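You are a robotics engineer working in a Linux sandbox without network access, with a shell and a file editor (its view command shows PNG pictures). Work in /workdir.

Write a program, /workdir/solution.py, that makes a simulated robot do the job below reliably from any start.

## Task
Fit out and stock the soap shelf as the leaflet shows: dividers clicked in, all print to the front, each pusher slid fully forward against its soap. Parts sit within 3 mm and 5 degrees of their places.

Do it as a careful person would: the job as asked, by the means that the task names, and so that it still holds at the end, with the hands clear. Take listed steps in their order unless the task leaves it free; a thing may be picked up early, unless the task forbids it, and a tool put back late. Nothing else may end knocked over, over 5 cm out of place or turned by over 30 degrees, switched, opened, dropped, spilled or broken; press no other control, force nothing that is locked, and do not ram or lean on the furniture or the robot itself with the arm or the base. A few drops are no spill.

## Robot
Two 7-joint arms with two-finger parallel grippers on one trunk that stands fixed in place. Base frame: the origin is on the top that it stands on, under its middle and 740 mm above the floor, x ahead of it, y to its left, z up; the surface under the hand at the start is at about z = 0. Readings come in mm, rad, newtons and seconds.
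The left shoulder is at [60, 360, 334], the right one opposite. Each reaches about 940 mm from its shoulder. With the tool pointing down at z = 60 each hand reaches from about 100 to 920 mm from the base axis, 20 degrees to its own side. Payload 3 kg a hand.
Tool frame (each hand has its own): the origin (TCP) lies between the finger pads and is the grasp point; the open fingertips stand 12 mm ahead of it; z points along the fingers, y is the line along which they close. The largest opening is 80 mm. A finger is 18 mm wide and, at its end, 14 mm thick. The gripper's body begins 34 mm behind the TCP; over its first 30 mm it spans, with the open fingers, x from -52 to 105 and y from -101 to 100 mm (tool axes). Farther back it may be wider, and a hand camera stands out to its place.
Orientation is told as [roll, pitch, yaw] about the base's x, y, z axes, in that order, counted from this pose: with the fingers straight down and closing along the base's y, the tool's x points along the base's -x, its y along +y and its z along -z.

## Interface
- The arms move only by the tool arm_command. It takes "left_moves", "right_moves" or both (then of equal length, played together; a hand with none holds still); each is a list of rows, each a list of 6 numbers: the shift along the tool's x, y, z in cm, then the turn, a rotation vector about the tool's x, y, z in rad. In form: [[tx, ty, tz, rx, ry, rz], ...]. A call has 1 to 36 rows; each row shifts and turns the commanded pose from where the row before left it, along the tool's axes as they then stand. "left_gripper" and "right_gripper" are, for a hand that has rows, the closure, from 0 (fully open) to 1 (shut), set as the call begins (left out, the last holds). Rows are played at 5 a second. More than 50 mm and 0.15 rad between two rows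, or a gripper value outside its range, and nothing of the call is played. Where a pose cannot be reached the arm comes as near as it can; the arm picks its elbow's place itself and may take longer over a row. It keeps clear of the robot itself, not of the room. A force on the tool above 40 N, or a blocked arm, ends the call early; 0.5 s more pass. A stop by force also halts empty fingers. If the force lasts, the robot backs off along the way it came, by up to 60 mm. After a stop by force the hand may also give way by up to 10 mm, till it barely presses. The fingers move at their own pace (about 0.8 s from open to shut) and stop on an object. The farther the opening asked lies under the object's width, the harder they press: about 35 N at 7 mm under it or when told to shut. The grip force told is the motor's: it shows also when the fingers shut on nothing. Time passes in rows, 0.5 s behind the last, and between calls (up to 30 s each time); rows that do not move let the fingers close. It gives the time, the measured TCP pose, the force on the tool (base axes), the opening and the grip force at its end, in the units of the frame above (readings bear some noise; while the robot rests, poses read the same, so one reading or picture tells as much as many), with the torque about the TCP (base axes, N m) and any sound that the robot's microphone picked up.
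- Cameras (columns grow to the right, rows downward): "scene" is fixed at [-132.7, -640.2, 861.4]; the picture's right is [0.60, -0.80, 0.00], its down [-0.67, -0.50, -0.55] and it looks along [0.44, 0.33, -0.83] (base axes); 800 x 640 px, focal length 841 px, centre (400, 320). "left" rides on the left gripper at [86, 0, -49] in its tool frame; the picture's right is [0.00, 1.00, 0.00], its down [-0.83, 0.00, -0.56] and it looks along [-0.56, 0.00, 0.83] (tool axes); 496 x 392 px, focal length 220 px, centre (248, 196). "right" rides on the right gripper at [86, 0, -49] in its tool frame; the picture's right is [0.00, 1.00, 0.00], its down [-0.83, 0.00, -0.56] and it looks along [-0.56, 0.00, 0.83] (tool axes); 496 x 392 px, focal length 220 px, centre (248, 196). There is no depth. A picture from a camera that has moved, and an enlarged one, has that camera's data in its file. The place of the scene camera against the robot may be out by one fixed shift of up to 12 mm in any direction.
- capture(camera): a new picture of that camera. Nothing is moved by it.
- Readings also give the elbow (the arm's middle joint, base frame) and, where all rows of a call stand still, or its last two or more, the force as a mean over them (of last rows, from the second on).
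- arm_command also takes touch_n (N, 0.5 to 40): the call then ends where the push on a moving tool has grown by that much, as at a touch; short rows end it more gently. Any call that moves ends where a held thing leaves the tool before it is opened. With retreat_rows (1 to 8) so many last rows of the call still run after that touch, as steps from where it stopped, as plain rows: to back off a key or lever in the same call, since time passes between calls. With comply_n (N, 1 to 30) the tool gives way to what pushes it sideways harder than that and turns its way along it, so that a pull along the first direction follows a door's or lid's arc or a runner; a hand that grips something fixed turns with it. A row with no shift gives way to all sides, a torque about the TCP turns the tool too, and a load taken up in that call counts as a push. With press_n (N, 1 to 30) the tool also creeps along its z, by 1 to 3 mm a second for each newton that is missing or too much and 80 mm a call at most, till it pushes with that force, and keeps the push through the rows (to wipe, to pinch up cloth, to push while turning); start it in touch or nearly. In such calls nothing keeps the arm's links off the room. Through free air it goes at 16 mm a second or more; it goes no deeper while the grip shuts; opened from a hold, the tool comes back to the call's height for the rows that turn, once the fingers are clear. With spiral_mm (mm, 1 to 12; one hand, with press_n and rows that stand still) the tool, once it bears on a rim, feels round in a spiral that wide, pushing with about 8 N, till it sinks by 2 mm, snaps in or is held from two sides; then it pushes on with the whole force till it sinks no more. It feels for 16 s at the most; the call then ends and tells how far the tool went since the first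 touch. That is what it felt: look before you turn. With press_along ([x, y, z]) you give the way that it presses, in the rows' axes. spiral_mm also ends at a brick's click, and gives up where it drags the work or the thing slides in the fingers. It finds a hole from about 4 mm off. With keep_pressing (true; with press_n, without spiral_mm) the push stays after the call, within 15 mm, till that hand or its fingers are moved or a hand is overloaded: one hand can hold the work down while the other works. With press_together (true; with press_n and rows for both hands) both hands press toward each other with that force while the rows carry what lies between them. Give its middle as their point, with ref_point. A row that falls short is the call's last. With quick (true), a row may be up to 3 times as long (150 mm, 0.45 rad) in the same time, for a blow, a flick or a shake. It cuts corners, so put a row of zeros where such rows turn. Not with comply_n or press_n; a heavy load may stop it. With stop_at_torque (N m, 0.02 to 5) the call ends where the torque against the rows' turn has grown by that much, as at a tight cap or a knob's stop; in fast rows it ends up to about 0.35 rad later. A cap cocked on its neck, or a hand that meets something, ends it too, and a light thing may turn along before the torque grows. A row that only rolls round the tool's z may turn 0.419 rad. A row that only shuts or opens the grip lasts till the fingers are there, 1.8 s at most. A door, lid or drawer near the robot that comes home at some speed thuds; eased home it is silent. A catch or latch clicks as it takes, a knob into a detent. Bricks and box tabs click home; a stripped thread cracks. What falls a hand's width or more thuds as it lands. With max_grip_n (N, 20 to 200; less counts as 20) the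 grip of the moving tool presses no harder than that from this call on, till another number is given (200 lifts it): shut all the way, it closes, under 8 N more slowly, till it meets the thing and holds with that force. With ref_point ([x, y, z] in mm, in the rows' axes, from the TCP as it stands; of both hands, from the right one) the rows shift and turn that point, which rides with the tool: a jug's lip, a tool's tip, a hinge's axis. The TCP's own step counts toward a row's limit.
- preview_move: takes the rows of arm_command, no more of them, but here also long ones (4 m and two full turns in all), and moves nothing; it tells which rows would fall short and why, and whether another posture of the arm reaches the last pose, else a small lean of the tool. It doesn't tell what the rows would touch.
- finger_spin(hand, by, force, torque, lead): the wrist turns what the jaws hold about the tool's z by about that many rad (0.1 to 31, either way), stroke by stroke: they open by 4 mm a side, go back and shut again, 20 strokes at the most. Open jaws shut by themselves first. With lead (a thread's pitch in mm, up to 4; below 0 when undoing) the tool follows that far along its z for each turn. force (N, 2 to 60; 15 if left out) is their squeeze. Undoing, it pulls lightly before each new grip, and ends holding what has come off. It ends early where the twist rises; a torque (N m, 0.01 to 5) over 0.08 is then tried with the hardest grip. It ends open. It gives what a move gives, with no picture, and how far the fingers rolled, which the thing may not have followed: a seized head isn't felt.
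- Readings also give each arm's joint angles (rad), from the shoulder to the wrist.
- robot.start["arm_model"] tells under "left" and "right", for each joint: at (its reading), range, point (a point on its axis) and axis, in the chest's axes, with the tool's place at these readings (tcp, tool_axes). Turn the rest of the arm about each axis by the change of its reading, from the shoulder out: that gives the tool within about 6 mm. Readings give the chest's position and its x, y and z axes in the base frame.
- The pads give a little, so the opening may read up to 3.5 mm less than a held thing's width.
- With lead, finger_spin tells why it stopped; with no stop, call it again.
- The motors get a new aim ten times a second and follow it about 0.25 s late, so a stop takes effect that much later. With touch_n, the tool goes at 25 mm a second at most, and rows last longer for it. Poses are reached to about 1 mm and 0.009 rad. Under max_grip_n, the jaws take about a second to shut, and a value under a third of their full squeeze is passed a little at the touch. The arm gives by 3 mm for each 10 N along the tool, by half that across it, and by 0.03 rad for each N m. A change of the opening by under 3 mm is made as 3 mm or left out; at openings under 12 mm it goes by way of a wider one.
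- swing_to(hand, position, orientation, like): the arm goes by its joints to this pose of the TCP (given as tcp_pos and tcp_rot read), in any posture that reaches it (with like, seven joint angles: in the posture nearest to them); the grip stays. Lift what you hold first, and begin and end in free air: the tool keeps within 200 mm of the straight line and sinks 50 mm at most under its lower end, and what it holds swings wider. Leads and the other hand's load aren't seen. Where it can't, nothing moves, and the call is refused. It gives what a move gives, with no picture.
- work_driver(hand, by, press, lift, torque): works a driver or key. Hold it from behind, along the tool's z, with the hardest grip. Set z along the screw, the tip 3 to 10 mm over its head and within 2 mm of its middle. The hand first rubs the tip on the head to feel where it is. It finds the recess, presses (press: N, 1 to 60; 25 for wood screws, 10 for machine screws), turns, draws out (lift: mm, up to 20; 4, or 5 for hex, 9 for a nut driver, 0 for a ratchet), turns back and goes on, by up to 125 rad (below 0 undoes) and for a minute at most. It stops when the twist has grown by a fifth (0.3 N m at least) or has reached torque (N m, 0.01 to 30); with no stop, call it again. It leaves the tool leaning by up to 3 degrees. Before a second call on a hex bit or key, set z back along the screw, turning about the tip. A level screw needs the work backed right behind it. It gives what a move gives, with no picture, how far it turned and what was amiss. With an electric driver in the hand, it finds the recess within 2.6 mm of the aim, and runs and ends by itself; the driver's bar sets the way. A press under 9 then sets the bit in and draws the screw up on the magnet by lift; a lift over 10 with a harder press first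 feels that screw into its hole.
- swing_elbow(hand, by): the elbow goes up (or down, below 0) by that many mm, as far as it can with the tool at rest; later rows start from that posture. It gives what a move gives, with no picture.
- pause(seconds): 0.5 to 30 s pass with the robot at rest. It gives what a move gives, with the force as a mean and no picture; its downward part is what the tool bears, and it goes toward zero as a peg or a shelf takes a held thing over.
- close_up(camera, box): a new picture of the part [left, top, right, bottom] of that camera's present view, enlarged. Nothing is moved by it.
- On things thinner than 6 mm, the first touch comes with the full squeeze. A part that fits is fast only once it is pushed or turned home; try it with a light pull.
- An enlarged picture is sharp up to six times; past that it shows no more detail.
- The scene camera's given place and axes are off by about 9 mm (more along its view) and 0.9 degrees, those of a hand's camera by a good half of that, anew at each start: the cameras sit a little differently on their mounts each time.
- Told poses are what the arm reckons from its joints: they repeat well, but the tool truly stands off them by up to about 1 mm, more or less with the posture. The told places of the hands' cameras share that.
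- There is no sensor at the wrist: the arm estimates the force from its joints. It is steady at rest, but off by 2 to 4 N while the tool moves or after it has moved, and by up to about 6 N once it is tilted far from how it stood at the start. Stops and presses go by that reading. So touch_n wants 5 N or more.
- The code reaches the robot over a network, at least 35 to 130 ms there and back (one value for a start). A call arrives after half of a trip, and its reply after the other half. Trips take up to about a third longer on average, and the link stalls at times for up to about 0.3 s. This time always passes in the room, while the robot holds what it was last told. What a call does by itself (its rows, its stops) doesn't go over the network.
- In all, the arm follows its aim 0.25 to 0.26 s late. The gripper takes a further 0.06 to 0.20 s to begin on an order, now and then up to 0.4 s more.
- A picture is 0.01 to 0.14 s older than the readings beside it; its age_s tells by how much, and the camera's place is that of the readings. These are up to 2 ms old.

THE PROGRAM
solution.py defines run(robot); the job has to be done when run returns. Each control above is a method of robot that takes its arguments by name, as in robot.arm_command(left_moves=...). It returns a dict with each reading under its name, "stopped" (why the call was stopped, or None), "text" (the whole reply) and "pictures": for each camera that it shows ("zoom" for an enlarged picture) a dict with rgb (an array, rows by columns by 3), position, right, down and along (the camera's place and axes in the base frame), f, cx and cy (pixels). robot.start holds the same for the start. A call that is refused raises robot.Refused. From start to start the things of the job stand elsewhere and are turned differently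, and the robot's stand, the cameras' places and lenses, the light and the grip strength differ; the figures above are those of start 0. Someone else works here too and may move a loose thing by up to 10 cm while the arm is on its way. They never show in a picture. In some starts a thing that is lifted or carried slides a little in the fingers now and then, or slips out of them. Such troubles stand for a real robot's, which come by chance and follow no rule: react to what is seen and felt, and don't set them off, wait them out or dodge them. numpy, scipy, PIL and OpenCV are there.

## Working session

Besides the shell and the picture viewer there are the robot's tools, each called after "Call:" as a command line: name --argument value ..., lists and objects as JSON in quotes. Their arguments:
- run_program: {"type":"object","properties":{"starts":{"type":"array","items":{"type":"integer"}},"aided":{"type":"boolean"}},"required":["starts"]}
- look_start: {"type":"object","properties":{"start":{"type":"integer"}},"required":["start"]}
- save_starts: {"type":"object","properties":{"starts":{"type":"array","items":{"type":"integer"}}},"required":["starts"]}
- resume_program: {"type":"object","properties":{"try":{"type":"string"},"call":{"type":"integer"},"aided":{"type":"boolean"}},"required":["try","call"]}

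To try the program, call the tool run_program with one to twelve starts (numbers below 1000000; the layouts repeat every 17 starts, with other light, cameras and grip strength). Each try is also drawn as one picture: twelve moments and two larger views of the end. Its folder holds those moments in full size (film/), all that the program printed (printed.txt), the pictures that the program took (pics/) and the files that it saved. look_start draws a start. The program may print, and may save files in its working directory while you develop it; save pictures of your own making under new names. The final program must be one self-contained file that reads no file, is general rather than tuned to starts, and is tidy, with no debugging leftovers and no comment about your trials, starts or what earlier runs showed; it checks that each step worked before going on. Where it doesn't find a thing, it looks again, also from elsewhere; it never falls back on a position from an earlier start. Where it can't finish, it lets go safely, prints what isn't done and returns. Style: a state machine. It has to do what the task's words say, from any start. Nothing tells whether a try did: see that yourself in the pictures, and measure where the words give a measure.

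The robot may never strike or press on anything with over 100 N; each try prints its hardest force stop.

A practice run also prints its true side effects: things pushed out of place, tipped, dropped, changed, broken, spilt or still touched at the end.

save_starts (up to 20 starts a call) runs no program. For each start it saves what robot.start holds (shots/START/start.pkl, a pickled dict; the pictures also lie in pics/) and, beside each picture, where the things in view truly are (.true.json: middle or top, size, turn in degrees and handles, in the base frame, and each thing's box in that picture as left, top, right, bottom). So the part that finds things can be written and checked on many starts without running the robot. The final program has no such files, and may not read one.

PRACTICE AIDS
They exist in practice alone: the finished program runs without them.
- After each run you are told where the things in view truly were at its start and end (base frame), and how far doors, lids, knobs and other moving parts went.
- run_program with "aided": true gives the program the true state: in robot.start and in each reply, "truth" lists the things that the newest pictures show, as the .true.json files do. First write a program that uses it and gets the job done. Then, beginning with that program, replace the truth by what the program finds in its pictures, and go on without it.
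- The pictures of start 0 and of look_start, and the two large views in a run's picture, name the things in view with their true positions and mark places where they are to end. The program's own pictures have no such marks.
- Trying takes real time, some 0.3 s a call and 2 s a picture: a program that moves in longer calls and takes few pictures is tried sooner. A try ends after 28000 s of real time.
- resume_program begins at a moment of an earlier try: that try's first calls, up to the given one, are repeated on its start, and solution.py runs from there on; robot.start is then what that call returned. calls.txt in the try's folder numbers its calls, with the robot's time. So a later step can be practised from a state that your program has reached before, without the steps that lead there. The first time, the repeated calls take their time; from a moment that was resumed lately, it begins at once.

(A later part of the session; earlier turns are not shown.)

```bash
cd /workdir; cat src/70_job.py src/90_run.py
```

```text
# ------------------------------------------------------------------- the leaflet and the grips

class Place:
    """Where the leaflet wants a part: its seat in the shelf, and the height at which it enters."""

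    def __init__(self, name, shape, x, y, z, rim, flavour=None):
        self.name, self.shape, self.flavour = name, shape, flavour
        self.seat, self.rim, self.part = frame(x, y, z), rim, None


def leaflet_steps():
    """The places in the leaflet's order. Within one list the order is free."""
    def boxes(x, which):
        return [Place(f'{which} {f} soap', BOX, x, y, RUNNER_Z, 64, f) for f, y in LANE_Y.items()]

    def tickets(*flavours):
        return [Place(f'{f} ticket', TICKET, TICKET_X, LANE_Y[f], SEAT_Z, STRIP_Z, f)
                for f in flavours]

    return [[Place('divider', DIVIDER, 0, y, SEAT_Z, RAIL_Z) for y in DIVIDER_Y],
            [Place('front stop', STOP, STOP_X, y, SEAT_Z, RAIL_Z) for y in LANE_Y.values()],
            boxes(LANE_FRONT + 20, 'first'), boxes(LANE_FRONT + 76, 'second'),
            [Place(f'{f} pusher', PUSHER, LANE_FRONT + 64, y, RUNNER_Z, None, f)
             for f, y in LANE_Y.items()],
            tickets('rose', 'ocean'), tickets('lemon'),
            [Place('sign', SIGN, SIGN_X, 0, SEAT_Z, RAIL_Z)]]


class Grip:
    """One way of holding a part: the tool's pose in the part's frame, and the openings it needs."""

    def __init__(self, shape, yaw, overlap, lean, aside):
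        self.yaw, self.overlap, self.lean, self.aside, self.cost = yaw, overlap, lean, aside, 0.0
        top = frame(z=shape.height - overlap, yaw=np.radians(yaw)) @ frame(x=aside)
        self.tool = top @ frame(pitch=np.radians(lean)) @ frame(z=12) @ FINGERS_DOWN
        self.width = 3 if shape is DIVIDER else round(abs(self.tool[:3, 1]) @ (shape.high - shape.low))
        self.wide = self.width + (14 if self.width < 10 else 16)
        self.loose = self.width + (9 if self.width < 10 else 7)
        self.force = 20 if shape is TICKET else 200
        self.label = tuple(float(v) if v % 1 else int(v) for v in (yaw, overlap, lean, aside))  # dev


@functools.cache
def grips(shape):
    """All the ways in which a part may be held, the best liked first."""
    yaws, overlaps, leans, asides = {
        DIVIDER: ((0, 180), (21, 15, 10), (12, 24), (25, 45)),
        STOP: ((90, -90), (21, 15, 10), (12, 24, 36), (10,)),
        BOX: ((90, -90, 0, 180), (24, 17), (12, 24, 36), (12,)),
        TICKET: ((0, 180), (13, 9, 4.5), (4, 10, 17, 24), ()),
        SIGN: ((90, -90), (24,), (12, 24), (16, 35))}[shape]
    leans, asides = ((0, *values, *np.negative(values)) for values in (leans, asides))
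    every = [Grip(shape, *choice) for choice in itertools.product(yaws, overlaps, leans, asides)]
    for grip in every:
        grip.cost = ((overlaps[0] - grip.overlap) / 8 + abs(grip.lean) / 18 + abs(grip.aside) / 12
                     + 2 * (grip.width > 55))
    return sorted((grip for grip in every if grip.width < 55 or not grip.aside),
                  key=lambda grip: grip.cost)


SEARCH = ((0, 0), (0, 1.6), (0, -1.6), (1.6, 0), (-1.6, 0), (0, 3.4), (0, -3.4), (3.4, 0), (-3.4, 0))
Plan = collections.namedtuple('Plan', 'cost arm part place grip short lifts')


def play_of(shape, shift, tilt, held=False):
    """The spread of a fit for a part that stands in its slot or is held."""
    return (shift, shift, shift if held else 1, tilt, tilt, tilt)


def centred(seat, grip):
    """A part's seat in the hand after the fingers have squared it up between them."""
    ideal = inverse(grip.tool)
    off = step_of(seat @ grip.tool) * (1, 0, 1, 0, 1, 0)
    return nudge(off) @ ideal


def hand_room(pose, width, things, heights=(0,)):
    """The gap between the things and a hand that stands at these heights above a pose."""
    hand, lifts = hand_shape(width), np.outer(heights, Z)[:, None]
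    reach = np.linalg.norm(apply(pose, hand.corners)[:, :2] - pose[:2, 3], axis=1).max() + 15
    blocks = blocks_of(things)
    close = Solids(blocks).gaps(pose[:3, 3] + 50 * Z) < reach + 30
    if not close.any():
        return np.inf
    solids = Solids([block for block, near in zip(blocks, close) if near])
    edges = np.concatenate([apply(t.pose, t.shape.hull) for t in things])
    edges = edges[(np.linalg.norm(edges[:, :2] - pose[:2, 3], axis=1) < reach)]
    return min(solids.distance(apply(pose, hand.hull) + lifts).min(),
               Solids(hand.placed(pose)).distance(edges - lifts).min(initial=np.inf))


def viewpoint(target, distance, yaw, lean):
    """The tool pose from which the camera has a point in the clear part of its view."""
    pose = frame(yaw=yaw, pitch=np.radians(lean)) @ FINGERS_DOWN
    pose[:3, 3] = target - pose[:3, :3] @ ((86, 0, -49) + distance * np.array([-0.34, 0, 0.94]))
    return pose


# ----------------------------------------------------------------------------------- the job

class Job:
    """The state machine. Each state is a method that returns the next state."""

    def __init__(self, robot):
        self.arms = left, right = Arm(robot, 'left'), Arm(robot, 'right')
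        left.other, right.other = right, left
        self.scene, self.steps = Scene(), leaflet_steps()
        self.unknown = [Thing('unseen', Shape([(0, 440, -700, 700, 0, 165),
                                               (440, 740, -700, 700, 0, 275)], spacing=500), frame())]
        self.views = []
        self.wanted, self.plan, self.busy, self.barred = [], None, None, set()

    def run(self, state=None):
        state = state or self.survey
        while state:
            DEV.state(self, state)  # dev
            state = state()

    # ---- moving about

    def obstacles(self, *without):
        return self.scene.things(*without) + self.unknown

    def go(self, arm, path):
        """Bring the tool to the end of a path, in a posture from which rows can follow it back."""
        things = self.obstacles()
        postures, costs = Space(arm, things, arm.balls()).postures(path)
        costs = costs + 0.4 * np.linalg.norm(postures - arm.q, axis=1)
        return any(arm.travel(things, postures[k], path[-1]) for k in np.argsort(costs)[:12:4])

    def park(self, arm, *busy_at):
        rest = arm.rest_for(*busy_at)
        if abs(arm.q - rest).max() > 0.2:
            if not arm.travel(self.obstacles(), rest, arm.chain.tool_pose(rest)):
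                raise Trouble(f'the {arm.side} arm finds no way to its rest')

    def visit(self, arm, poses):
        """Go to the first of these poses that the arm reaches with ease."""
        space = Space(arm, self.obstacles(), arm.balls())
        for pose in poses:
            postures, costs = space.postures([pose])
            if (costs < 2.5).any() and self.go(arm, [pose]):
                return True
        return False

    # ---- finding the things

    def survey(self):
        for arm in self.arms:
            arm.glide(raised(arm.pose, 400 - arm.pose[2, 3]))
        for arm in sorted(self.arms, key=lambda a: -a.outward * a.pose[1, 3]):
            self.park(arm)
        for arm in self.arms:
            for y in (390, 100):
                if self.go(arm, [frame(430, y * arm.outward, 480, pitch=0.6) @ FINGERS_DOWN]):
                    if y == 100:
                        arm.look().learn_table()
                    self.views += arm.look_widely()
            self.park(arm)
        ground = Ground(0, 720, -720, 720, 3.0)
        for thing in (self.scene.shelf, self.scene.leaflet):
            if not self.scene.find(thing, self.views, ground):
                raise Trouble(f'the {thing.name} is not to be seen')
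        self.unknown = [Thing('unseen', Shape([(0, 740, -700, 700, 0, 165)], spacing=500), frame())]
        return self.calibrate

    def calibrate(self):
        """Learn how each camera sits on its hand, from views of the shelf all round."""
        shelf = self.scene.shelf
        middle = apply(shelf.pose, (-15, 0, RAIL_Z))
        for arm in self.arms:
            views = []
            for yaw, lean, distance in ((0, 0, 250), (1.5, 0, 250), (2.8, 0, 250), (0, 25, 380),
                                        (-1.5, 0, 250), (-2.8, 0, 250)):
                poses = [viewpoint(middle, distance + more, yaw * less, lean)
                         for less in (1, 0.85) for more in (0, 50)]
                if self.visit(arm, poses):
                    views.append(arm.look(apply(shelf.pose, SHELF.corners * (1.15, 1.15, 1))))
            spread = np.array([28, 28, 28, 0.03, 0.03, 0.04])
            for share, least in ((1, 0.6), (0.3, 0.7), (0.1, 0.8), (0.1, 0.8)):
                fits = [Fit([view], SHELF, shelf.pose, spread * share, blocks_of(self.scene.pushers))
                        for view in views]
                DEV.log('  supports', [round(float(f.support), 2) for f in fits])  # dev
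                marks = [mark for fit in fits if fit.support > least for mark in fit.marks]
                if len(marks) < 3:
                    raise Trouble(f'the {arm.side} camera got too few views of the shelf')
                shelf.seat, rest = calibrate(arm.camera, shelf.pose, marks)
            for fit in fits: DEV.fit('calibrate', fit)  # dev
            DEV.log('calibrated', arm.side, step_of(inverse(arm.camera.drawn) @ arm.camera.mount) * (1, 1, 1, 1e3, 1e3, 1e3), step_of(shelf.pose), rest)  # dev
            self.park(arm)
        return self.take_stock

    def take_stock(self):
        scene, ground = self.scene, Ground(0, 720, -720, 720, 3.0)
        for view in self.views:
            view.cache.pop('open', None)
        for thing in (scene.leaflet, scene.stand, scene.rack, scene.holder, *scene.boxes):
            if not scene.find(thing, self.views, ground):
                raise Trouble(f'the {thing.name} is not to be seen')
        scene.name_tickets(self.views)
        self.unknown = []
        DEV.scene(self)  # dev
        return self.next_step

    # ---- choosing what to do

    def next_step(self):
        for step in self.steps:
            self.wanted = [place for place in step if place.part is None]
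            if self.wanted:
                return self.push if self.wanted[0].shape is PUSHER else self.choose
        return self.inspect

    def choose(self):
        """Settle on a part, its place, the arm and the grip."""
        plans, kinds = [], {place.flavour: place for place in reversed(self.wanted)}
        for place, part in itertools.product(kinds.values(), self.scene.parts):
            if ((part.shape, part.flavour) == (place.shape, place.flavour)
                    and part.host is not self.scene.shelf):
                plans += self.plans(part, place)
                if any(plan.cost < 3.5 for plan in plans):
                    break
        if not plans: DEV.log('SKIP', self.wanted[0].name); self.wanted[0].part = 1; return self.next_step  # dev
        if not plans:
            raise Trouble(f'no grip serves for the {self.wanted[0].name}')
        self.plan = min(plans, key=lambda plan: plan.cost)
        DEV.log('  plan', self.plan.part.name, self.plan.part.pose[:2, 3].round(), self.plan.place.name, self.plan.arm.side, self.plan.grip.label, 'cost %.1f' % self.plan.cost, self.plan.short, self.plan.lifts)  # dev
        return self.approach

    def plans(self, part, place):
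        """The good ways of taking a part to a place."""
        things, goal = self.obstacles(part), self.scene.shelf.pose @ place.seat
        rims = part.host.shape.height if part.host else 0, place.rim
        found, best, tried = [], np.inf, {}
        for grip in grips(part.shape):
            if grip.cost + 1 > best:
                break
            take, give = part.pose @ grip.tool, goal @ grip.tool
            arms = [arm for arm in self.arms
                    if grip.cost + tried.get((arm, grip.yaw, grip.lean), 0) < best + 0.5
                    and (arm, part, grip.yaw, grip.lean) not in self.barred]
            room = hand_room(take, grip.wide, things, (0, 25, 50, 75)) if arms else 0
            shorts = np.arange(0, 6.6, 0.5) if part.shape is TICKET else (0,)
            short = next((s for s in shorts if room > 2
                          and hand_room(give, grip.loose, things, (s, 30, 60)) > 1), None)
            if short is None:
                continue
            cost = grip.cost + short / 3 + 4 * ramp(room, 9, 2)
            for arm in arms if cost + 1 < best else ():
                space = Space(arm, things, arm.balls(grip.wide, part.shape, inverse(grip.tool)),
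                              arm.other.rest_for(part.pose, goal))
                effort, lifts = 0.4 * (arm is not self.busy), []
                for tool, foot, rim in zip((take, give), (part.pose, goal), rims):
                    if np.isfinite(effort):
                        more, height = space.lift(tool, foot[2, 3], rim)
                        effort, lifts = effort + more, lifts + [height]
                tried[arm, grip.yaw, grip.lean] = effort
                if cost + effort < best:
                    best = cost + effort
                    found.append(Plan(best, arm, part, place, grip, short, lifts))
        return found

    # ---- taking a part

    def approach(self):
        """Go above the part and see exactly where it stands."""
        arm, part, grip = self.plan.arm, self.plan.part, self.plan.grip
        self.busy = arm
        self.park(arm.other, part.pose, self.scene.shelf.pose @ self.plan.place.seat)
        arm.jaws(grip.wide)
        if not self.go(arm, rise(part.pose @ grip.tool, self.plan.lifts[0])):
            self.barred.add((arm, part, grip.yaw, grip.lean))
            return self.choose
        before = part.pose
        self.locate(arm, part)
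        if apart(before, part.pose)[0] > 12 or apart(before, part.pose)[1] > 0.2:
            return self.choose
        return self.grasp

    def locate(self, arm, part):
        scene, host = self.scene, part.host
        if host is not None:
            view = arm.look(apply(host.pose, host.shape.corners))
            fit = Fit([view], Group(scene.contents(host)), host.pose, (10, 10, 1, 0, 0, 0.06),
                      scene.near(host.pose, host) + blocks_of([host]))
            DEV.fit(host.name, fit)  # dev
            host.seat = frame(*fit.pose[:2, 3], 0, yaw_of(fit.pose))
        else:
            view = arm.look(apply(part.pose, BOX.corners * (2, 1.6, 1)))
            fit = Fit([view], BOX, part.pose, (10, 10, 1, 0, 0, 0.2), scene.near(part.pose, part))
            DEV.fit(part.name, fit)  # dev
            pose, plain = scene.facing(part, [view], fit.pose)
            part.put(pose, None)

    def grasp(self):
        arm, part, grip = self.plan.arm, self.plan.part, self.plan.grip
        arm.glide(raised(part.pose @ grip.tool, grip.overlap + 14))
        view = arm.look(apply(part.pose, part.shape.corners))
        fit = Fit([view], part.shape, part.pose, play_of(part.shape, 3, 0.04),
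                  self.scene.near(part.pose, part))
        DEV.fit('stored ' + part.name, fit)  # dev
        stood = frame(*fit.pose[:3, 3], yaw_of(fit.pose))
        take = stood @ grip.tool
        arm.glide(raised(take, grip.overlap + 5))
        if arm.glide(take, 5, touch_n=7):
            raise Trouble(f'the fingers met something beside the {part.name}')
        DEV.look('open ' + part.name, self, arm, part, stood)  # dev
        arm.jaws(0, grip.force)
        DEV.log('   closed', arm.width, arm.force, (arm.pose[:3, 3] - take[:3, 3]).round(1))  # dev
        if abs(arm.width - grip.width) > 2.5:
            raise Trouble(f'the fingers did not close on the {part.name}')
        part.put(stood, arm)
        part.seat = centred(part.seat, grip)
        arm.load = part
        DEV.look('shut ' + part.name, self, arm, part, part.pose)  # dev
        arm.glide(raised(arm.pose, 30), 8)
        arm.glide(raised(take, self.plan.lifts[0]), 20)
        self.check_load(arm, arm.look(apply(part.pose, part.shape.corners * 1.2 - (0, 0, 8))), True)
        return self.carry

    def check_load(self, arm, view, adopt=False):
        part = arm.load
        closing = abs(part.seat[1, :3])
        fits = [Fit([view], part.shape, part.pose, np.r_[0.7 + shift * (1 - closing), 0.015 + tilt * closing],
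                    self.scene.near(part.pose), pivot=inverse(part.seat)[:3, 3])
                for shift, tilt in ((1.5, 0), (12, 0.3))]
        DEV.fit('held ' + part.name, fits[0])  # dev
        if fits[1].support > fits[0].support + 0.05 or fits[0].support < 0.6: DEV.fit('wide ' + part.name, fits[1])  # dev
        if abs(arm.width - self.plan.grip.width) > 2.5:
            raise Trouble(f'the {part.name} has left the fingers')
        if adopt and part.shape in (BOX, STOP, TICKET) and fits[0].support > 0.7:
            part.put(fits[0].pose, arm)

    # ---- putting it into the shelf

    def carry(self):
        arm, place = self.plan.arm, self.plan.place
        give = self.scene.shelf.pose @ place.seat @ inverse(arm.load.seat)
        if not self.go(arm, rise(give, self.plan.lifts[1])):
            raise Trouble(f'there is no way to the place of the {place.name}')
        return self.insert

    def sight_shelf(self, arm, views, spread):
        """The shelf's pose as these pictures have it."""
        scene = self.scene
        hiding = scene.near(scene.shelf.pose, scene.shelf) + blocks_of(
            scene.pushers + scene.contents(scene.shelf) + ([arm.load] if arm.load else []))
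        fit = Fit(views, SHELF, scene.shelf.pose, spread, hiding)
        DEV.fit('shelf', fit)  # dev
        if fit.support > 0.6:
            scene.shelf.seat = frame(*fit.pose[:2, 3], 0, yaw_of(fit.pose))
        return fit.pose

    def insert(self):
        arm, part, place = self.plan.arm, self.plan.part, self.plan.place
        shelf = self.sight_shelf(arm, [arm.look(apply(self.scene.shelf.pose, SHELF.corners))],
                                 (8, 8, 2, 0.005, 0.005, 0.03))
        depth = place.rim - place.seat[2, 3]

        def tool_at(height):
            return shelf @ place.seat @ frame(z=height) @ inverse(part.seat)

        arm.glide(tool_at(depth + 10), 15)
        views = [arm.look(), arm.look(apply(part.pose, part.shape.corners * 1.2 - (0, 0, 8)))]
        shelf = self.sight_shelf(arm, views, (2, 2, 2, 0.005, 0.005, 0.01))
        self.check_load(arm, views[1])
        shelf = shelf @ DEV.offset(self)  # dev

        def height():
            return (inverse(shelf @ place.seat) @ part.pose)[2, 3]

        def sink(by, pace, **options):
            return arm.glide(raised(arm.pose, -by), pace, **options)

        enough = max(self.plan.short + 1, depth - 5)
        for dx, dy in SEARCH:
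            for above in (5, 3, 1.5):
                arm.glide(shelf @ frame(dx, dy) @ inverse(shelf) @ tool_at(depth + above), 3)
            sink(height() - (self.plan.short or -3), 4 if part.shape is BOX else 2, touch_n=7)
            DEV.log('   touched', part.name, (dx, dy), (inverse(shelf @ place.seat) @ part.pose)[:3, 3], depth)  # dev
            if height() > enough and part.shape is not BOX:
                sink(7, 1, touch_n=20 if part.shape is DIVIDER else 13, comply_n=1)
                DEV.log('   complied', (inverse(shelf @ place.seat) @ part.pose)[:3, 3])  # dev
            if height() < enough:
                break
            arm.glide(raised(arm.pose, 8), 4)
        else:
            raise Trouble(f'the {part.name} did not go in')
        if part.shape is DIVIDER:
            sink(height() + 14, 1.5, touch_n=27)
        elif height() > self.plan.short + 1:
            sink(height() - (self.plan.short or -3), 2, touch_n=10)
        DEV.log('   seated', (inverse(shelf @ place.seat) @ part.pose)[:3, 3], DEV.text[:40])  # dev
        return self.release

    def release(self):
        arm, part, place = self.plan.arm, self.plan.part, self.plan.place
        arm.jaws(self.plan.grip.loose)
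        part.seat, part.host, arm.load, place.part = place.seat, self.scene.shelf, None, part
        start = arm.pose
        arm.glide(raised(start, 30), 10)
        arm.glide(raised(start, self.plan.lifts[1] - 10))
        view = arm.look(apply(part.pose, part.shape.corners))
        self.sight_shelf(arm, [view], (3, 3, 2, 0.005, 0.005, 0.01))
        fit = Fit([view], part.shape, part.pose, (3, 3, 6, 0.04, 0.04, 0.04), self.scene.near(part.pose, part))
        DEV.fit('placed ' + part.name, fit)  # dev
        return self.next_step

    # ---- the pushers

    def push(self):
        """Slide a pusher forward with the shut fingers until its soap stands at the front."""
        scene, place = self.scene, self.wanted[0]
        pusher = next(p for p in scene.pushers if p.flavour == place.flavour)
        options = []
        for arm, yaw in itertools.product(self.arms, (0, np.pi)):
            hold = frame(PUSHER.high[0] + 9, 0, 77 - RUNNER_Z, yaw) @ FINGERS_DOWN
            start, end = pusher.pose @ frame(5) @ hold, scene.shelf.pose @ place.seat @ hold
            path = [between(end, start, share) for share in (0, 0.33, 0.66)] + rise(start, 65)
            costs = Space(arm, self.obstacles(), arm.balls(0), arm.other.rest_for(start, end)).postures(path)[1]
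            options.append((costs.min(initial=np.inf) + 0.4 * (arm is not self.busy), arm, hold, path))
        _, arm, hold, path = min(options, key=lambda option: option[0])
        self.busy = arm
        self.park(arm.other, path[0], path[-1])
        arm.jaws(0)
        if not self.go(arm, path):
            raise Trouble(f'there is no way to the {pusher.name}')
        shelf = self.sight_shelf(arm, [arm.look()], (8, 8, 2, 0.005, 0.005, 0.03))
        start = shelf @ pusher.seat @ frame(5) @ hold
        arm.glide(raised(start, 20))
        arm.glide(start, 5, touch_n=7)
        end = shelf @ place.seat @ frame(-3) @ hold
        for _ in range(6):
            stopped = arm.glide(between(arm.pose, end, 1), 4, touch_n=6)
            DEV.log('   pushed', (inverse(shelf @ place.seat @ hold) @ arm.pose)[:3, 3], arm.force)  # dev
            if not stopped or apart(arm.pose, end)[0] < 6:
                break
        arm.glide(shelf @ frame(4) @ inverse(shelf) @ arm.pose)
        arm.glide(raised(arm.pose, 70))
        pusher.seat, place.part = place.seat, pusher
        for box in scene.contents(scene.shelf):
            if box.shape is BOX and box.flavour == place.flavour:
                box.seat = frame(LANE_FRONT + (16 if box.seat[0, 3] < -30 else 48), *box.seat[1:3, 3])
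        view = arm.look()
        self.sight_shelf(arm, [view], (8, 8, 2, 0.005, 0.005, 0.03))
        fit = Fit([view], PUSHER, pusher.pose, (12, 1, 1, 0, 0, 0), scene.near(pusher.pose, pusher))
        DEV.fit('pusher', fit)  # dev
        return self.next_step

    def inspect(self):
        for arm in self.arms:
            self.park(arm)
        return None


def run(robot):
    DEV.start(robot)  # dev
    Job(robot).run()
```

```bash
cd /workdir; cat dev/hooks.py build.py dev/brief.sh dev/snap.py dev/fake.py dev/show.py dev/off.py dev/t9.py
```

```text
import pickle as _pk, time as _time, os as _os
from PIL import Image as _Image, ImageDraw as _Draw
np.set_printoptions(precision=2, suppress=True, linewidth=200)
class _Dev:
    n = 0; t = 0.0; truth = None; live = False; calls = 0; opts = {}; quiet = False
    def start(s, robot):
        s.live = True; s.t0 = _time.time(); s.robot = robot
        s.truth = robot.start.get('truth')
        _pk.dump(robot.start, open('start.pkl', 'wb'))
    def log(s, *a):
        if not s.live:
            if not s.quiet: print(*a)
            return
        with open('log.txt', 'a') as f: print(*a, file=f)
    def reply(s, arm, r):
        s.t = r['time_s']; s.calls += 1
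        keep = [l for l in r['text'].split('\n') if not l.startswith(('left_', 'right_', 'time_s', 'chest', 'left joints', 'right joints')) and l.strip()]
        s.text = ' | '.join(keep)
    def glide(s, arm, target, stopped, options):
        e = arm.pose[:3, 3] - target[:3, 3]; r = Rotation.from_matrix(arm.pose[:3, :3] @ target[:3, :3].T).as_rotvec() * 1e3
        s.log('    glide', arm.side[0], target[:3, 3].round(1), 'err', e.round(1), r.round(), 'F', arm.force.round(), 'w', arm.width, options or '', s.text.replace('the force on the tool changed by as much as was asked', 'TOUCH').split('; the commanded')[0][:200])
    def swing(s, arm, q, pose, stopped):
        dq = abs(arm.q - q).max()
        if dq > 0.05 or stopped or len(s.text) > 150: s.log('    swing', arm.side[0], pose[:3, 3].round(), q, 'dq %.2f' % dq, stopped or '', s.text[:250])
    def state(s, job, state):
        s.log('== %s  call %d t=%.0f real=%.0f' % (state.__name__, s.count, s.t, _time.time() - getattr(s, 't0', 0)))
        if s.live and state.__name__ not in ('survey', 'calibrate', 'take_stock'): _snapshot(job, state)
    def found(s, thing, pose):
        s.log('  found', thing.name, None if pose is None else (pose[:3, 3].round(1), round(float(np.degrees(yaw_of(pose))), 1)))
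    def pack(s, v):
        return dict(rgb=v.rgb, tool=v.tool, f=v.f, centre=v.centre, hands=v.hands, mount=v.camera.mount, table=v.camera.table)
    def fit(s, name, fit, save=True):
        s.n += 1
        s.log('   fit %03d' % s.n, name, 'sup %.2f n %d' % (fit.support, fit.seen), 'd', fit.change[:3], (fit.change[3:] * 1e3).round(1))
        if s.live and save:
            shape = [k for k, v in globals().items() if v is fit.shape]
            _pk.dump(dict(views=[s.pack(v) for v in fit.views], shape=shape[0] if shape else None, guess=fit.guess, pose=fit.pose, spread=fit.spread, blocks=fit.blocks, pivot=fit.pivot,
                          points=fit.shape.points, ways=fit.shape.ways, own=fit.shape.placed(np.eye(4))), open('f%03d_%s.pkl' % (s.n, name.replace(' ', '_')), 'wb'))
    def offset(s, job): return np.eye(4)
    def look(s, name, job, arm, part, pose):
        if s.opts.get('looks'):
            s.fit(name, Fit([arm.look(apply(pose, part.shape.corners))], part.shape, pose, (2, 2, 1, .02, .02, .02), job.scene.near(pose, part), pivot=(inverse(pose) @ arm.pose)[:3, 3]))
    def views(s, name, views):
        if s.live: _pk.dump(dict(views=[s.pack(v) for v in views]), open('v_%s.pkl' % name, 'wb'))
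    def scene(s, job):
        s.views('survey', job.views)
        if s.live: _pk.dump([(t.name, t.pose) for t in job.scene.things()], open('scene.pkl', 'wb'))
DEV = _Dev()

class _Counting:
    def __init__(s, robot): s._r = robot; s.start = robot.start; s.Refused = robot.Refused
    def __getattr__(s, name):
        f = getattr(s._r, name)
        def call(*a, **k):
            DEV.count += 1
            r = f(*a, **k)
            if 'truth' in r and r['truth']: DEV.truth = r['truth']
            return r
        return call
DEV.count = 0
def _named():
    return {id(v): k for k, v in globals().items() if isinstance(v, (type, Shape)) and not k.startswith('_') and getattr(v, '__module__', '').split('.')[0] not in ('scipy', 'builtins')}
def _snapshot(job, state):
    names = _named()
    class P(_pk.Pickler):
        def persistent_id(s, o):
            if isinstance(o, _Counting): return 'ROBOT'
            if isinstance(o, View): return 'NONE'
            return names.get(id(o))
    with open('s%04d_%s.pkl' % (DEV.count, state.__name__), 'wb') as f: P(f).dump((job, state.__name__, DEV.count, DEV.n))
def _restore(path, robot):
    class U(_pk.Unpickler):
        def persistent_load(s, k): return robot if k == 'ROBOT' else None if k == 'NONE' else globals()[k]
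    job, name, DEV.count, DEV.n = U(open(path, 'rb')).load()
    return job, name
def run(robot):
    DEV.start(robot); robot = _Counting(robot)
    if 'resume' in DEV.opts:
        job, name = _restore(DEV.opts['resume'], robot)
        for k, v in DEV.opts.get('set', {}).items(): setattr(job, k, v)
        if 'script' in DEV.opts: return DEV.opts['script'](job)
        job.run(getattr(job, DEV.opts.get('state', name)))
    else:
        Job(robot).run()
import glob,sys,re
final=len(sys.argv)>1 and sys.argv[1]=='final'
parts=[open(f).read() for f in sorted(glob.glob('/workdir/src/*.py'))]
if final:
    s=''.join(l for l in ''.join(parts).splitlines(True) if not l.rstrip().endswith('# dev'))
else:
    s=''.join(parts)+open('/workdir/dev/hooks.py').read()+'\n'+'\n'.join(sys.argv[1:])+'\n'
compile(s,'solution.py','exec'); open('/workdir/solution.py','w').write(s); print(len(s.splitlines()),'lines')
#!/bin/bash
# brief.sh run pattern
for d in /workdir/runs/$1*; do echo "#### $d"; grep -E "${2:-plan|touched|complied|seated|wide|refused|pushed|pusher|reach}" $d/log.txt | sed -e 's/np.float64//g' -e 's/stopped in row.*//' -e 's/\([0-9]\)\.[0-9]\{6,\}/\1/g' | cut -c1-${3:-130}; done
from fake import *
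def snap(run,name):
    f=sorted(glob.glob(rundir(run)+'/s*%s*.pkl'%name))[-1]; lay=int(rundir(run).split('start')[-1])%17
    r=Fake(lay); job,st=_restore(f,r) if '_restore' in globals() else sys.modules['off']._restore(f,r)
    r.ch={a.side:a.chain for a in job.arms}
    for a in job.arms: r.q[a.side]=a.q.copy(); r.w[a.side]=a.width
    return job
from off import *
class Fake:
    class Refused(Exception): pass
    def __init__(s,lay):
        s.start=pickle.load(open(f'/workdir/shots/{lay}/start.pkl','rb'))
        s.ch={h:Chain(s.start,h) for h in('left','right')}; s.q={h:np.array(s.start[h+'_joint angles']) for h in s.ch}; s.w={h:80. for h in s.ch}; s.hops=0; s.dist=0
    def reply(s):
        r={'text':'','stopped':None,'time_s':0}
        for h in s.ch:
            T=s.ch[h].tool_pose(s.q[h]); r[h+'_joint angles']=s.q[h]; r[h+'_gripper_width']=s.w[h]; r[h+'_ft_force']=[0,0,0]
            r[h+'_tcp_pos']=T[:3,3]; r[h+'_tcp_rot']=Rotation.from_matrix((T@FINGERS_DOWN)[:3,:3]).as_euler('xyz')
        return r
    def swing_to(s,hand,position,orientation,like):
        s.hops+=1; s.dist+=np.linalg.norm(s.q[hand]-like); s.q[hand]=np.array(like); return s.reply()
    def arm_command(s,**k):
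        for h in s.ch:
            if h+'_gripper' in k: s.w[h]=80*(1-k[h+'_gripper'])
            T=s.ch[h].tool_pose(s.q[h])
            for r in k.get(h+'_moves',[]):
                T=T@nudge(np.array(r)*(10,10,10,1,1,1)); s.q[h]=s.ch[h].follow(s.q[h][None],T)[0][0]
        return s.reply()
from off import *
run=sys.argv[1]; cols=int(sys.argv[2]); w=int(sys.argv[3]); ims=[]
for a in sys.argv[4:]:
    k,_,j=a.partition(':'); ds=[load(run,int(x)) for x in k.split('+')]; d=ds[0]
    for i,v in enumerate(d['views']):
        if j=='' or str(i) in j: ims.append(draw(v,[(e['saved'],e['pose']) for e in ds],2 if w>500 else 1,d['blocks'] if len(ds)==1 else (),os.path.basename(d['file'])))
mont(ims,'/workdir/v/a.png',cols,w)
import pickle,time,json,glob,os,sys
for _f in sorted(glob.glob('/workdir/src/*.py'))+['/workdir/dev/hooks.py']: exec(compile(open(_f).read(),_f,'exec'))
from PIL import Image, ImageDraw
from mont import mont
LAY=json.load(open('/workdir/v/layouts.json'))
def unpack(d):
    c=Camera.__new__(Camera); c.mount=d['mount']; c.table=d['table']; c.drawn=frame(86.0, 0.0, -49.0, pitch=-0.5975) @ frame(yaw=np.pi / 2)
    v=View.__new__(View); v.camera=c; v.rgb=d['rgb']; v.hands=d['hands']; v.tool=d['tool']; v.f=d['f']; v.centre=d['centre']; v.size=np.array(v.rgb.shape[1::-1]); v.cache={}
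    return v
class Saved:
    def __init__(s,d): s.points,s.ways,s.own=d['points'],d['ways'],d['own']
    def placed(s,p): return [(p@a,b) for a,b in s.own]
def rundir(r):
    return sorted(glob.glob('/workdir/runs/%s*'%r))[-1] if not os.path.isdir(r) else r
def load(run,name):
    f=sorted(glob.glob(rundir(run)+'/'+(('f%03d_'%name) if isinstance(name,int) else name)+'*.pkl'))[0]
    d=pickle.load(open(f,'rb')); d['views']=[unpack(v) for v in d['views']]; d['file']=f
    if 'points' in d: d['saved']=Saved(d)
    return d
def gray(a,s=1): return Image.fromarray(np.uint8(np.clip(a*255*s,0,255))).convert('RGB')
def draw(v,items,up=2,blocks=(),label='',every=1):
    a=v.rgb.astype(float); a=255*np.clip(a/np.percentile(a,99.5),0,1)**0.7
    im=Image.fromarray(a.astype(np.uint8)).resize((a.shape[1]*up,a.shape[0]*up),Image.BICUBIC); d=ImageDraw.Draw(im)
    B=list(blocks)+[x for s,p in items for x in s.placed(p)]
    for k,(s,p) in enumerate(items):
        px,ok=v.sees(apply(p,s.points[::every]),B)
        for u in (px[ok]+.5)*up-.5: d.rectangle([u[0]-.6,u[1]-.6,u[0]+.6,u[1]+.6],fill=[(255,0,0),(0,255,255),(255,0,255)][k%3])
    d.text((4,4),label,fill=(255,255,0))
    return im
from fake import *
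DEV.quiet=True
def setup(lay):
    job=Job(Fake(lay)); sc=job.scene; T=LAY[str(lay)]['things']
    P=lambda t: frame(*t['centre'][:2],0,np.radians(t['yaw']+90))
    c=np.array([(350,-150),(350,-50),(350,-150),(350,-150),(300,-200),(350,150),(300,-200),(350,-150),(350,-50),(350,150),(350,50),(350,-50),(350,-150),(350,50),(350,50),(350,0),(350,150)][lay])
    sc.shelf.seat=frame(*c)
    L=[(562,-123,1.7),(544,-42,.7),(500,-202,5),(526,-276,0),(502,-177,-2.6),(506,39,0),(465,-329,-1.5),(515,-306,1.7),(548,-47,-1),(506,92,-3),(558,61,-1.5),(528,-116,0),(517,-227,-10),(492,-97,-3),(545,-41,-.6),(507,-89,-5),(544,58,2.3)][lay]
    sc.leaflet.seat=frame(L[0],L[1],0,np.radians(L[2]))@LEAFLET_SEAT
    sc.stand.seat=P([t for t in T if 'sign' in t['name']][0])
    d=max([t for t in T if t['name']=='divider'],key=lambda t:t['centre'][1]); sc.rack.seat=P(d)@frame(y=-54)
    sc.holder.seat=P([t for t in T if t['name']=='ocean soap ticket'][0])@frame(100)
    for f in FLAVOURS:
        for b,t in zip([b for b in sc.boxes if b.flavour==f],[t for t in T if t['name']==f+' soap box']): b.seat=P(t)
    for p,f in zip([p for p in sc.parts if p.shape is TICKET],('ocean','rose','lemon')): p.flavour=f; p.name=f+' ticket'
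    for a in job.arms: a.glide(raised(a.pose,400-a.pose[2,3]))
    for arm in sorted(job.arms, key=lambda a: -a.outward * a.pose[1, 3]): job.park(arm)
    job.unknown=[]
    return job
if __name__=='__main__':
  for lay in map(int,sys.argv[1:]):
    job=setup(lay); sc=job.scene; t0=time.time(); out=[]
    while True:
        st=job.next_step()
        if st==job.inspect: break
        if st==job.push:
            for pl in job.wanted:
                p=next(p for p in sc.pushers if p.flavour==pl.flavour); p.seat=pl.seat; pl.part=p
            for b in sc.boxes: b.seat=frame(LANE_FRONT + (16 if b.seat[0, 3] < -30 else 48), *b.seat[1:3, 3])
            continue
        try: job.choose()
        except Trouble as e:
            out.append('FAIL %s'%e); pl=job.wanted[0]; p=next(p for p in sc.parts if (p.shape,p.flavour)==(pl.shape,pl.flavour) and p.host is not sc.shelf); out.append(str(p.pose[:2,3])); p.seat,p.host,pl.part=pl.seat,sc.shelf,p; continue
        P=job.plan; arm,part,grip=P.arm,P.part,P.grip; job.busy=arm; job.park(arm.other,part.pose,sc.shelf.pose@P.place.seat); arm.jaws(grip.wide); h0=arm.robot.hops
        ok1=job.go(arm,rise(part.pose@grip.tool,P.lifts[0])); q1=arm.q
        part.seat,part.host,arm.load=inverse(grip.tool),arm,part
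        ok2=job.go(arm,rise(sc.shelf.pose@P.place.seat@grip.tool,P.lifts[1]))
        part.seat,part.host,arm.load,P.place.part=P.place.seat,sc.shelf,None,part
        if P.cost>7 or not(ok1 and ok2): out.append('%s:%s%s %.1f s%.1f%s%s'%(part.name.replace(' ','')[:7],arm.side[0],grip.label,P.cost,P.short,'' if ok1 and ok2 else ' NOWAY%d%d'%(ok1,ok2),' low%s'%np.int_(P.lifts).tolist() if min(P.lifts)<105 else ''))
    print(lay,'%.0fs hops %d'%(time.time()-t0,arm.robot.hops),' | '.join(out),flush=True)
```

```bash
cd /workdir; for s in 2 3 17 12 16 0; do echo "#### $s"; tail -n 22 runs/021_start$s/log.txt | cut -c1-230; done; ls runs/021_start2 | grep -v pkl
```

```text
#### 2
   fit 039 placed divider sup 0.95 n 371 d [-0.95  0.01  4.39] [ 0.3 19.6 -1.7]
== next_step  call 194 t=278 real=137
== choose  call 194 t=278 real=137
  plan divider [ 310. -309.] divider left (0, 21, 0, 0) cost 0.0 0 [np.float64(121.0), np.float64(113.0)]
== approach  call 194 t=278 real=138
   fit 040 rack sup 0.76 n 348 d [0.1  0.24 0.21] [ 0.  -0.  -0.3]
== grasp  call 197 t=282 real=139
    glide l [ 309.9 -309.2   82. ] err [-0.2  0.1 -0.6] [-5.  0.  2.] F [0. 0. 0.] w 17.3  
   fit 041 stored divider sup 0.88 n 373 d [ 0.5  -0.13  0.35] [-2.1 -7.2 -1. ]
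    glide l [ 310.4 -309.4   73.3] err [ 0.5 -0.5  0.2] [-0. -2. -2.] F [ 0. -1.  0.] w 17.3  
    glide l [ 310.4 -309.4   47.3] err [-0.2  0.1 -0.3] [-0. -2. -2.] F [-0.  1.  1.] w 17.3 {'touch_n': 7} 
   closed 2.6 [-0.5  0.8  0.5] [-0.   0.1 -0. ]
    glide l [ 310.4 -309.3   77.3] err [-0.2  0.   0.3] [-0. -1. -0.] F [ 1. -0. -0.] w 2.6  
    glide l [ 310.4 -309.4  168.3] err [-0.1  0.1 -0.2] [ 3.  2. -2.] F [0. 1. 0.] w 2.6  
   fit 042 held divider sup 0.86 n 304 d [-0.16  0.04  0.77] [-5.3 -0.5 -1.5]
== carry  call 205 t=293 real=143
== insert  call 207 t=297 real=144
   fit 043 shelf sup 0.95 n 500 d [0.35 0.   0.42] [0.1 2.6 0.5]
    glide l [ 349.9 -248.2   80.4] err [-0.6  0.6 42.1] [ 2. -1. -4.] F [-1. -1.  0.] w 0.0  stopped in row 4 (left hand): the held thing left the tool
   fit 044 shelf sup 0.92 n 624 d [-0.12  0.13  0.16] [0.3 0.3 0.2]
   fit 045 held divider sup 0.44 n 268 d [-0.29  0.72  0.24] [ -0.5   2.7 -13.4]
   fit 046 wide divider sup 0.42 n 245 d [-7.22  0.04 -4.05] [   1.9 -144.7    2.3]
#### 3
  found lemon soap (array([ 177.3, -177.2,    0. ]), 175.1)
   candidates [(0.54, 0.81, array([201., 184.])), (0.27, 0.46, array([213., 202.]))]
   facing ocean soap 0.24 0.71
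  found ocean soap (array([200.7, 184.5,   0. ]), 145.3)
   tickets [[ 0.  0. 58.]
 [89.  0.  0.]
 [ 0. 84.  0.]] (2, 0, 1)
== next_step  call 86 t=110 real=67
== choose  call 86 t=110 real=67
  plan divider [ 341. -434.] divider right (0, 10, 12, 0) cost 3.4 0 [np.float64(120.99999952148923), np.float64(113.17169781549244)]
== approach  call 86 t=110 real=69
   fit 013 rack sup 0.92 n 1202 d [ 1.37 -0.37  0.75] [-0.   0.  -2.2]
== grasp  call 89 t=125 real=73
    glide r [ 344.8 -434.4   81.7] err [-0.8 -0.4 -0. ] [0. 4. 1.] F [ 1.  0. -0.] w 16.5  
   fit 014 stored divider sup 0.91 n 351 d [ 0.34 -0.38  0.18] [-8.2 -5.4 -0.1]
    glide r [ 345.1 -434.8   72.9] err [-0.1  0.1  0.6] [0. 4. 2.] F [1. 1. 2.] w 16.5  
    glide r [ 345.1 -434.8   57.9] err [0.4 0.1 0.3] [-0. -1. -3.] F [-1.  2.  1.] w 16.5 {'touch_n': 7} 
   closed 2.1 [-0.9  1.6  1.4] [0.4 0.1 0.3]
    glide r [ 345.5 -434.7   88.2] err [ 0.2 -0.3 -0.9] [0. 0. 0.] F [-0.  3.  0.] w 2.1  
    glide r [ 345.1 -434.8  178.9] err [-0.6  0.3  0.7] [-2. -1. -3.] F [-0.  2.  0.] w 0.0  heard: thud | stopped in row 7 (right hand): the held thing left the tool
   fit 015 held divider sup 0.30 n 231 d [-0.51 -0.84 -0.49] [-3.2 -0.2 10.5]
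   fit 016 wide divider sup 0.58 n 206 d [  9.35  -0.44 -13.81] [ 1.2 16.8  3.4]
#### 17
   seated [-0.32 -0.47  0.86] stopped in row 16 (left hand): the force
== release  call 336 t=483 real=221
    glide l [ 296.9 -152.   121.8] err [ 0.4  0.3 -0.3] [0. 0. 0.] F [ 2. -1.  1.] w 38.9  
    glide l [ 296.9 -152.   190.8] err [-0.5 -0.1  0.6] [0. 0. 0.] F [ 1. -1.  0.] w 38.9  
   fit 086 shelf sup 0.99 n 272 d [ 0.05  0.38 -0.13] [0.7 0.5 1.5]
   fit 087 placed lemon soap sup 0.99 n 144 d [-0.94 -0.31  0.27] [-3.3  1.5 -1.5]
== next_step  call 340 t=488 real=222
== choose  call 340 t=488 real=222
  plan rose soap [ 517. -220.] first rose soap left (-90, 17, 0, 0) cost 1.8 0 [np.float64(125.00000000005289), np.float64(109.0)]
== approach  call 340 t=488 real=223
   fit 088 rose soap sup 0.97 n 196 d [-0.1   1.04 -0.5 ] [  0.   -0.  -10.4]
   facing rose soap 0.74 0.25
== grasp  call 343 t=493 real=224
    glide l [ 516.7 -219.   113.5] err [-0.2 -0.1 -0.4] [-4.  3. -1.] F [ 1. -1.  2.] w 47.7  
   fit 089 stored rose soap sup 0.90 n 194 d [ 0.07 -0.32  0.31] [ 3.  -0.7 -0.7]
    glide l [ 516.8 -219.3  104.8] err [-0.3 -0.4  0.1] [ 2. -1.  2.] F [ 1. -1.  2.] w 47.7  
    glide l [ 516.8 -219.3   82.8] err [0.2 0.5 0.5] [ 2. -1.  2.] F [ 1. -2.  1.] w 47.7 {'touch_n': 7} 
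   closed 31.8 [ 0.8 -1.9  0.9] [0.2 0.5 0.5]
    glide l [ 517.  -218.8  113.3] err [ 0.1 -0.3  0.1] [0. 0. 0.] F [ 1. -0. -0.] w 31.8  
    glide l [ 516.8 -219.3  207.8] err [-0.1 -0.2 -0.3] [ 2. -1.  2.] F [ 1. -0.  2.] w 0.0  heard: thud | stopped in row 7 (left hand): the held thing left the tool
   fit 090 held rose soap sup 0.32 n 152 d [-0.18  0.54  0.41] [ 3.5 -0.7  1.8]
   fit 091 wide rose soap sup 0.48 n 147 d [-0.21 -3.48 -7.84] [172.3   4.7   2.3]
#### 12
    glide l [354.6 -85.1  94.9] err [-0.5  0.4  4.2] [-0.  1.  0.] F [-2.  1.  1.] w 31.5 {'touch_n': 7} stopped in row 15 (left hand): TOUCH
   touched rose soap (0, 0) [ 0.18 -0.33  1.18] 48.0
    glide l [354.1 -84.7  94.9] err [0.2 0.  4.2] [0. 0. 0.] F [-1.  1.  3.] w 31.5 {'touch_n': 10} stopped in row 5 (left hand): TOUCH
   seated [ 0.38 -0.33  1.18] stopped in row 5 (left hand): the force 
== release  call 443 t=615 real=269
    glide l [354.2 -84.7 129. ] err [ 0.  -0.2 -0.5] [0. 0. 0.] F [-1.  1. -0.] w 38.8  
    glide l [354.2 -84.7 198. ] err [ 0.7  0.3 -0.1] [0. 0. 0.] F [-0. -0.  0.] w 38.8  
   fit 116 shelf sup 0.00 n 0 d [0. 0. 0.] [0. 0. 0.]
   fit 117 placed rose soap sup 0.95 n 140 d [ 0.37 -0.93  0.01] [-2.3 -0.8 -2.6]
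== next_step  call 447 t=620 real=270
== choose  call 447 t=620 real=270
  plan lemon soap [112. 177.] second lemon soap right (-90, 17, 0, 0) cost 6.8 0 [np.float64(49.999999999874106), np.float64(109.0)]
== approach  call 447 t=620 real=271
    swing l [520. 369. 238.] [-0.8  -0.07  0.83  2.36 -0.14  1.   -1.78] dq 0.16  
   fit 118 lemon soap sup 0.92 n 196 d [-0.33 -1.61 -0.  ] [ 0.  -0.   5.7]
   facing lemon soap 0.66 0.21
== grasp  call 455 t=637 real=275
    glide r [113.9 176.6 114. ] err [-0.4  0.2  0.1] [2. 2. 1.] F [ 0. -1. -0.] w 47.9  
   fit 119 stored lemon soap sup 0.96 n 194 d [-0.02  0.    0.32] [1.3 0.2 1.5]
    glide r [113.9 176.6 105.3] err [-0.4  0.4  7.4] [ 2.  2. -1.] F [2. 1. 0.] w 47.9  right hand out of reach, approached as far as the arm can: row 1 (row 1: the arm would meet the robot's body; short by 8.0 mm and 0.0 rad)
    glide r [113.9 176.6  83.3] err [-0.4  0.5 29.6] [ 4.  1. -1.] F [2. 1. 0.] w 47.9 {'touch_n': 7} right hand out of reach, approached as far as the arm can: row 1 (row 1: the arm would meet the robot's body; short by 5.0 mm an
   closed 0.0 [-0.3  1.1 -0.4] [-0.5  0.4 29.3]
#### 16
== release  call 514 t=737 real=316
    glide r [233.4 216.8  78.9] err [-0.2  0.1 -0.5] [-0. -0.  2.] F [0. 0. 0.] w 59.4  
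    glide r [233.4 216.8 151.9] err [-0.1 -0.3  0.5] [0. 2. 0.] F [ 1. -1.  1.] w 59.4  
   fit 132 shelf sup 0.75 n 129 d [-0.4   0.25 -0.39] [-0.1 -0.1 -2.2]
   fit 133 placed rose ticket sup 0.71 n 173 d [-0.63  0.48  0.38] [ 1.5 20.6  9. ]
== next_step  call 518 t=742 real=318
== choose  call 518 t=742 real=318
  plan ocean ticket [ 221. -228.] ocean ticket left (0, 4.5, 0, 0) cost 7.1 6.0 [np.float64(121.0), np.float64(113.0)]
== approach  call 518 t=742 real=320
   fit 134 holder sup 0.95 n 344 d [-0.19  0.06  0.34] [ 0.  -0.  -3.6]
== grasp  call 524 t=756 real=323
    glide l [ 220.6 -228.    63. ] err [ 1.2  0.1 -0.5] [-3.  4. -5.] F [ 0.  1. -0.] w 67.9  
   fit 135 stored ocean ticket sup 0.73 n 170 d [ 0.71 -0.12  0.2 ] [ 1.2 11.4  2.6]
    glide l [ 221.3 -228.2   54.2] err [ 0.  -0.6  0.2] [ 4. -0.  1.] F [ 0. -0. -1.] w 67.9  
    glide l [ 221.3 -228.2   44.7] err [-0.3  0.1 -0.3] [-2.  5.  0.] F [ 0. -1. -0.] w 67.9 {'touch_n': 7} 
   closed 50.9 [ 0.4 -1.  -0.4] [-0.2  0.1 -0.4]
    glide l [ 221.1 -228.1   74.3] err [-0.3  0.4 -0.6] [0. 0. 0.] F [-1.  0. -3.] w 50.9  
    glide l [ 221.3 -228.2  165.7] err [-0.4 -0.1  0.5] [0. 0. 1.] F [ 0.  0. -1.] w 50.9  
   fit 136 held ocean ticket sup 0.77 n 221 d [0.43 0.   0.67] [ 8.4 -4.7 -0.6]
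   fit 137 wide ocean ticket sup 0.83 n 221 d [0.07 0.08 0.48] [  5.9 -18.8  -1.5]
== carry  call 532 t=768 real=327
    swing l [140. -41. 327.] [ 0.36 -0.64  0.81  2.5   0.76  1.26  0.57] dq 0.25 stopped (left hand): the held thing left the tool; the commanded pose is now the measured one heard: thud | stopped (left hand): the held thing left 
#### 0
  plan ocean ticket [ 260. -530.] ocean ticket right (0, 9, -10, 0) cost 8.5 0.0 [np.float64(121.0), np.float64(113.0)]
== approach  call 574 t=829 real=332
    swing r [ 355. -133.  180.] [ 0.68 -0.3  -0.08  2.93 -0.79  0.28 -1.1 ] dq 0.05  
    swing r [ 433. -327.  186.] [-0.35 -0.22  0.18  2.83 -1.75 -0.08  0.47] dq 0.06  
    swing r [ 258. -530.  161.] [-1.38 -0.15  0.44  2.73 -2.72 -0.44  2.04] dq 0.13  
   fit 135 holder sup 0.99 n 344 d [1.02 0.33 0.53] [-0.  -0.  -0.7]
== grasp  call 581 t=842 real=335
    glide r [ 258.8 -529.5   62.8] err [-0.3  0.5 -0. ] [-0. -0.  2.] F [-1.  2.  1.] w 68.1  
   fit 136 stored ocean ticket sup 0.67 n 168 d [-0.36  0.07  0.87] [-0.9 31.9  0.2]
    glide r [ 258.5 -529.4   54.7] err [0.1 0.3 0.1] [-0. -0.  1.] F [ 1. -1.  1.] w 68.1  
    glide r [ 258.5 -529.4   40.7] err [-0.2 -0.8  0.1] [-0. -0.  1.] F [-1.  1.  2.] w 68.1 {'touch_n': 7} 
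   closed 51.3 [-0.9  0.5  2.2] [-0.2 -0.8  0.1]
    glide r [ 258.3 -530.2   70.8] err [ 0.6  1.  -0.4] [-3.  3. -4.] F [2. 1. 3.] w 51.3  
    glide r [ 258.5 -529.4  161.7] err [-0.5 -0.5  0.4] [-2.  2. -2.] F [ 1.  2. -0.] w 51.3  
   fit 137 held ocean ticket sup 0.75 n 233 d [0.55 0.2  0.42] [-1.  -2.7  0.8]
   fit 138 wide ocean ticket sup 0.87 n 232 d [0.76 0.13 0.53] [2.5 6.2 0.5]
== carry  call 589 t=853 real=339
    swing r [ 529. -275.  320.] [ 0.71 -0.25 -0.3   2.83  0.7  -0.5  -0.26] dq 0.06  
    swing r [ 419. -248.  232.] [ 1.22 -0.28 -0.48  2.86  1.56 -0.51 -0.84] dq 0.06  
refused it found no way there; nothing moved [ 1.17 -0.27 -0.42  2.86  1.57 -0.5  -0.83] [ 1.74 -0.31 -0.66  2.89  2.42 -0.53 -1.42]
refused it found no way there; nothing moved [ 1.24 -0.29 -0.47  2.88  1.91 -0.47 -1.33] [ 1.74 -0.31 -0.66  2.89  2.42 -0.53 -1.42]
refused it found no way there; nothing moved [ 1.81 -0.29 -0.6   2.85  2.39 -0.46 -1.35] [ 1.74 -0.31 -0.66  2.89  2.42 -0.53 -1.42]
calls.txt
film
film.png
log.txt
pics
printed.txt
solution.py
```

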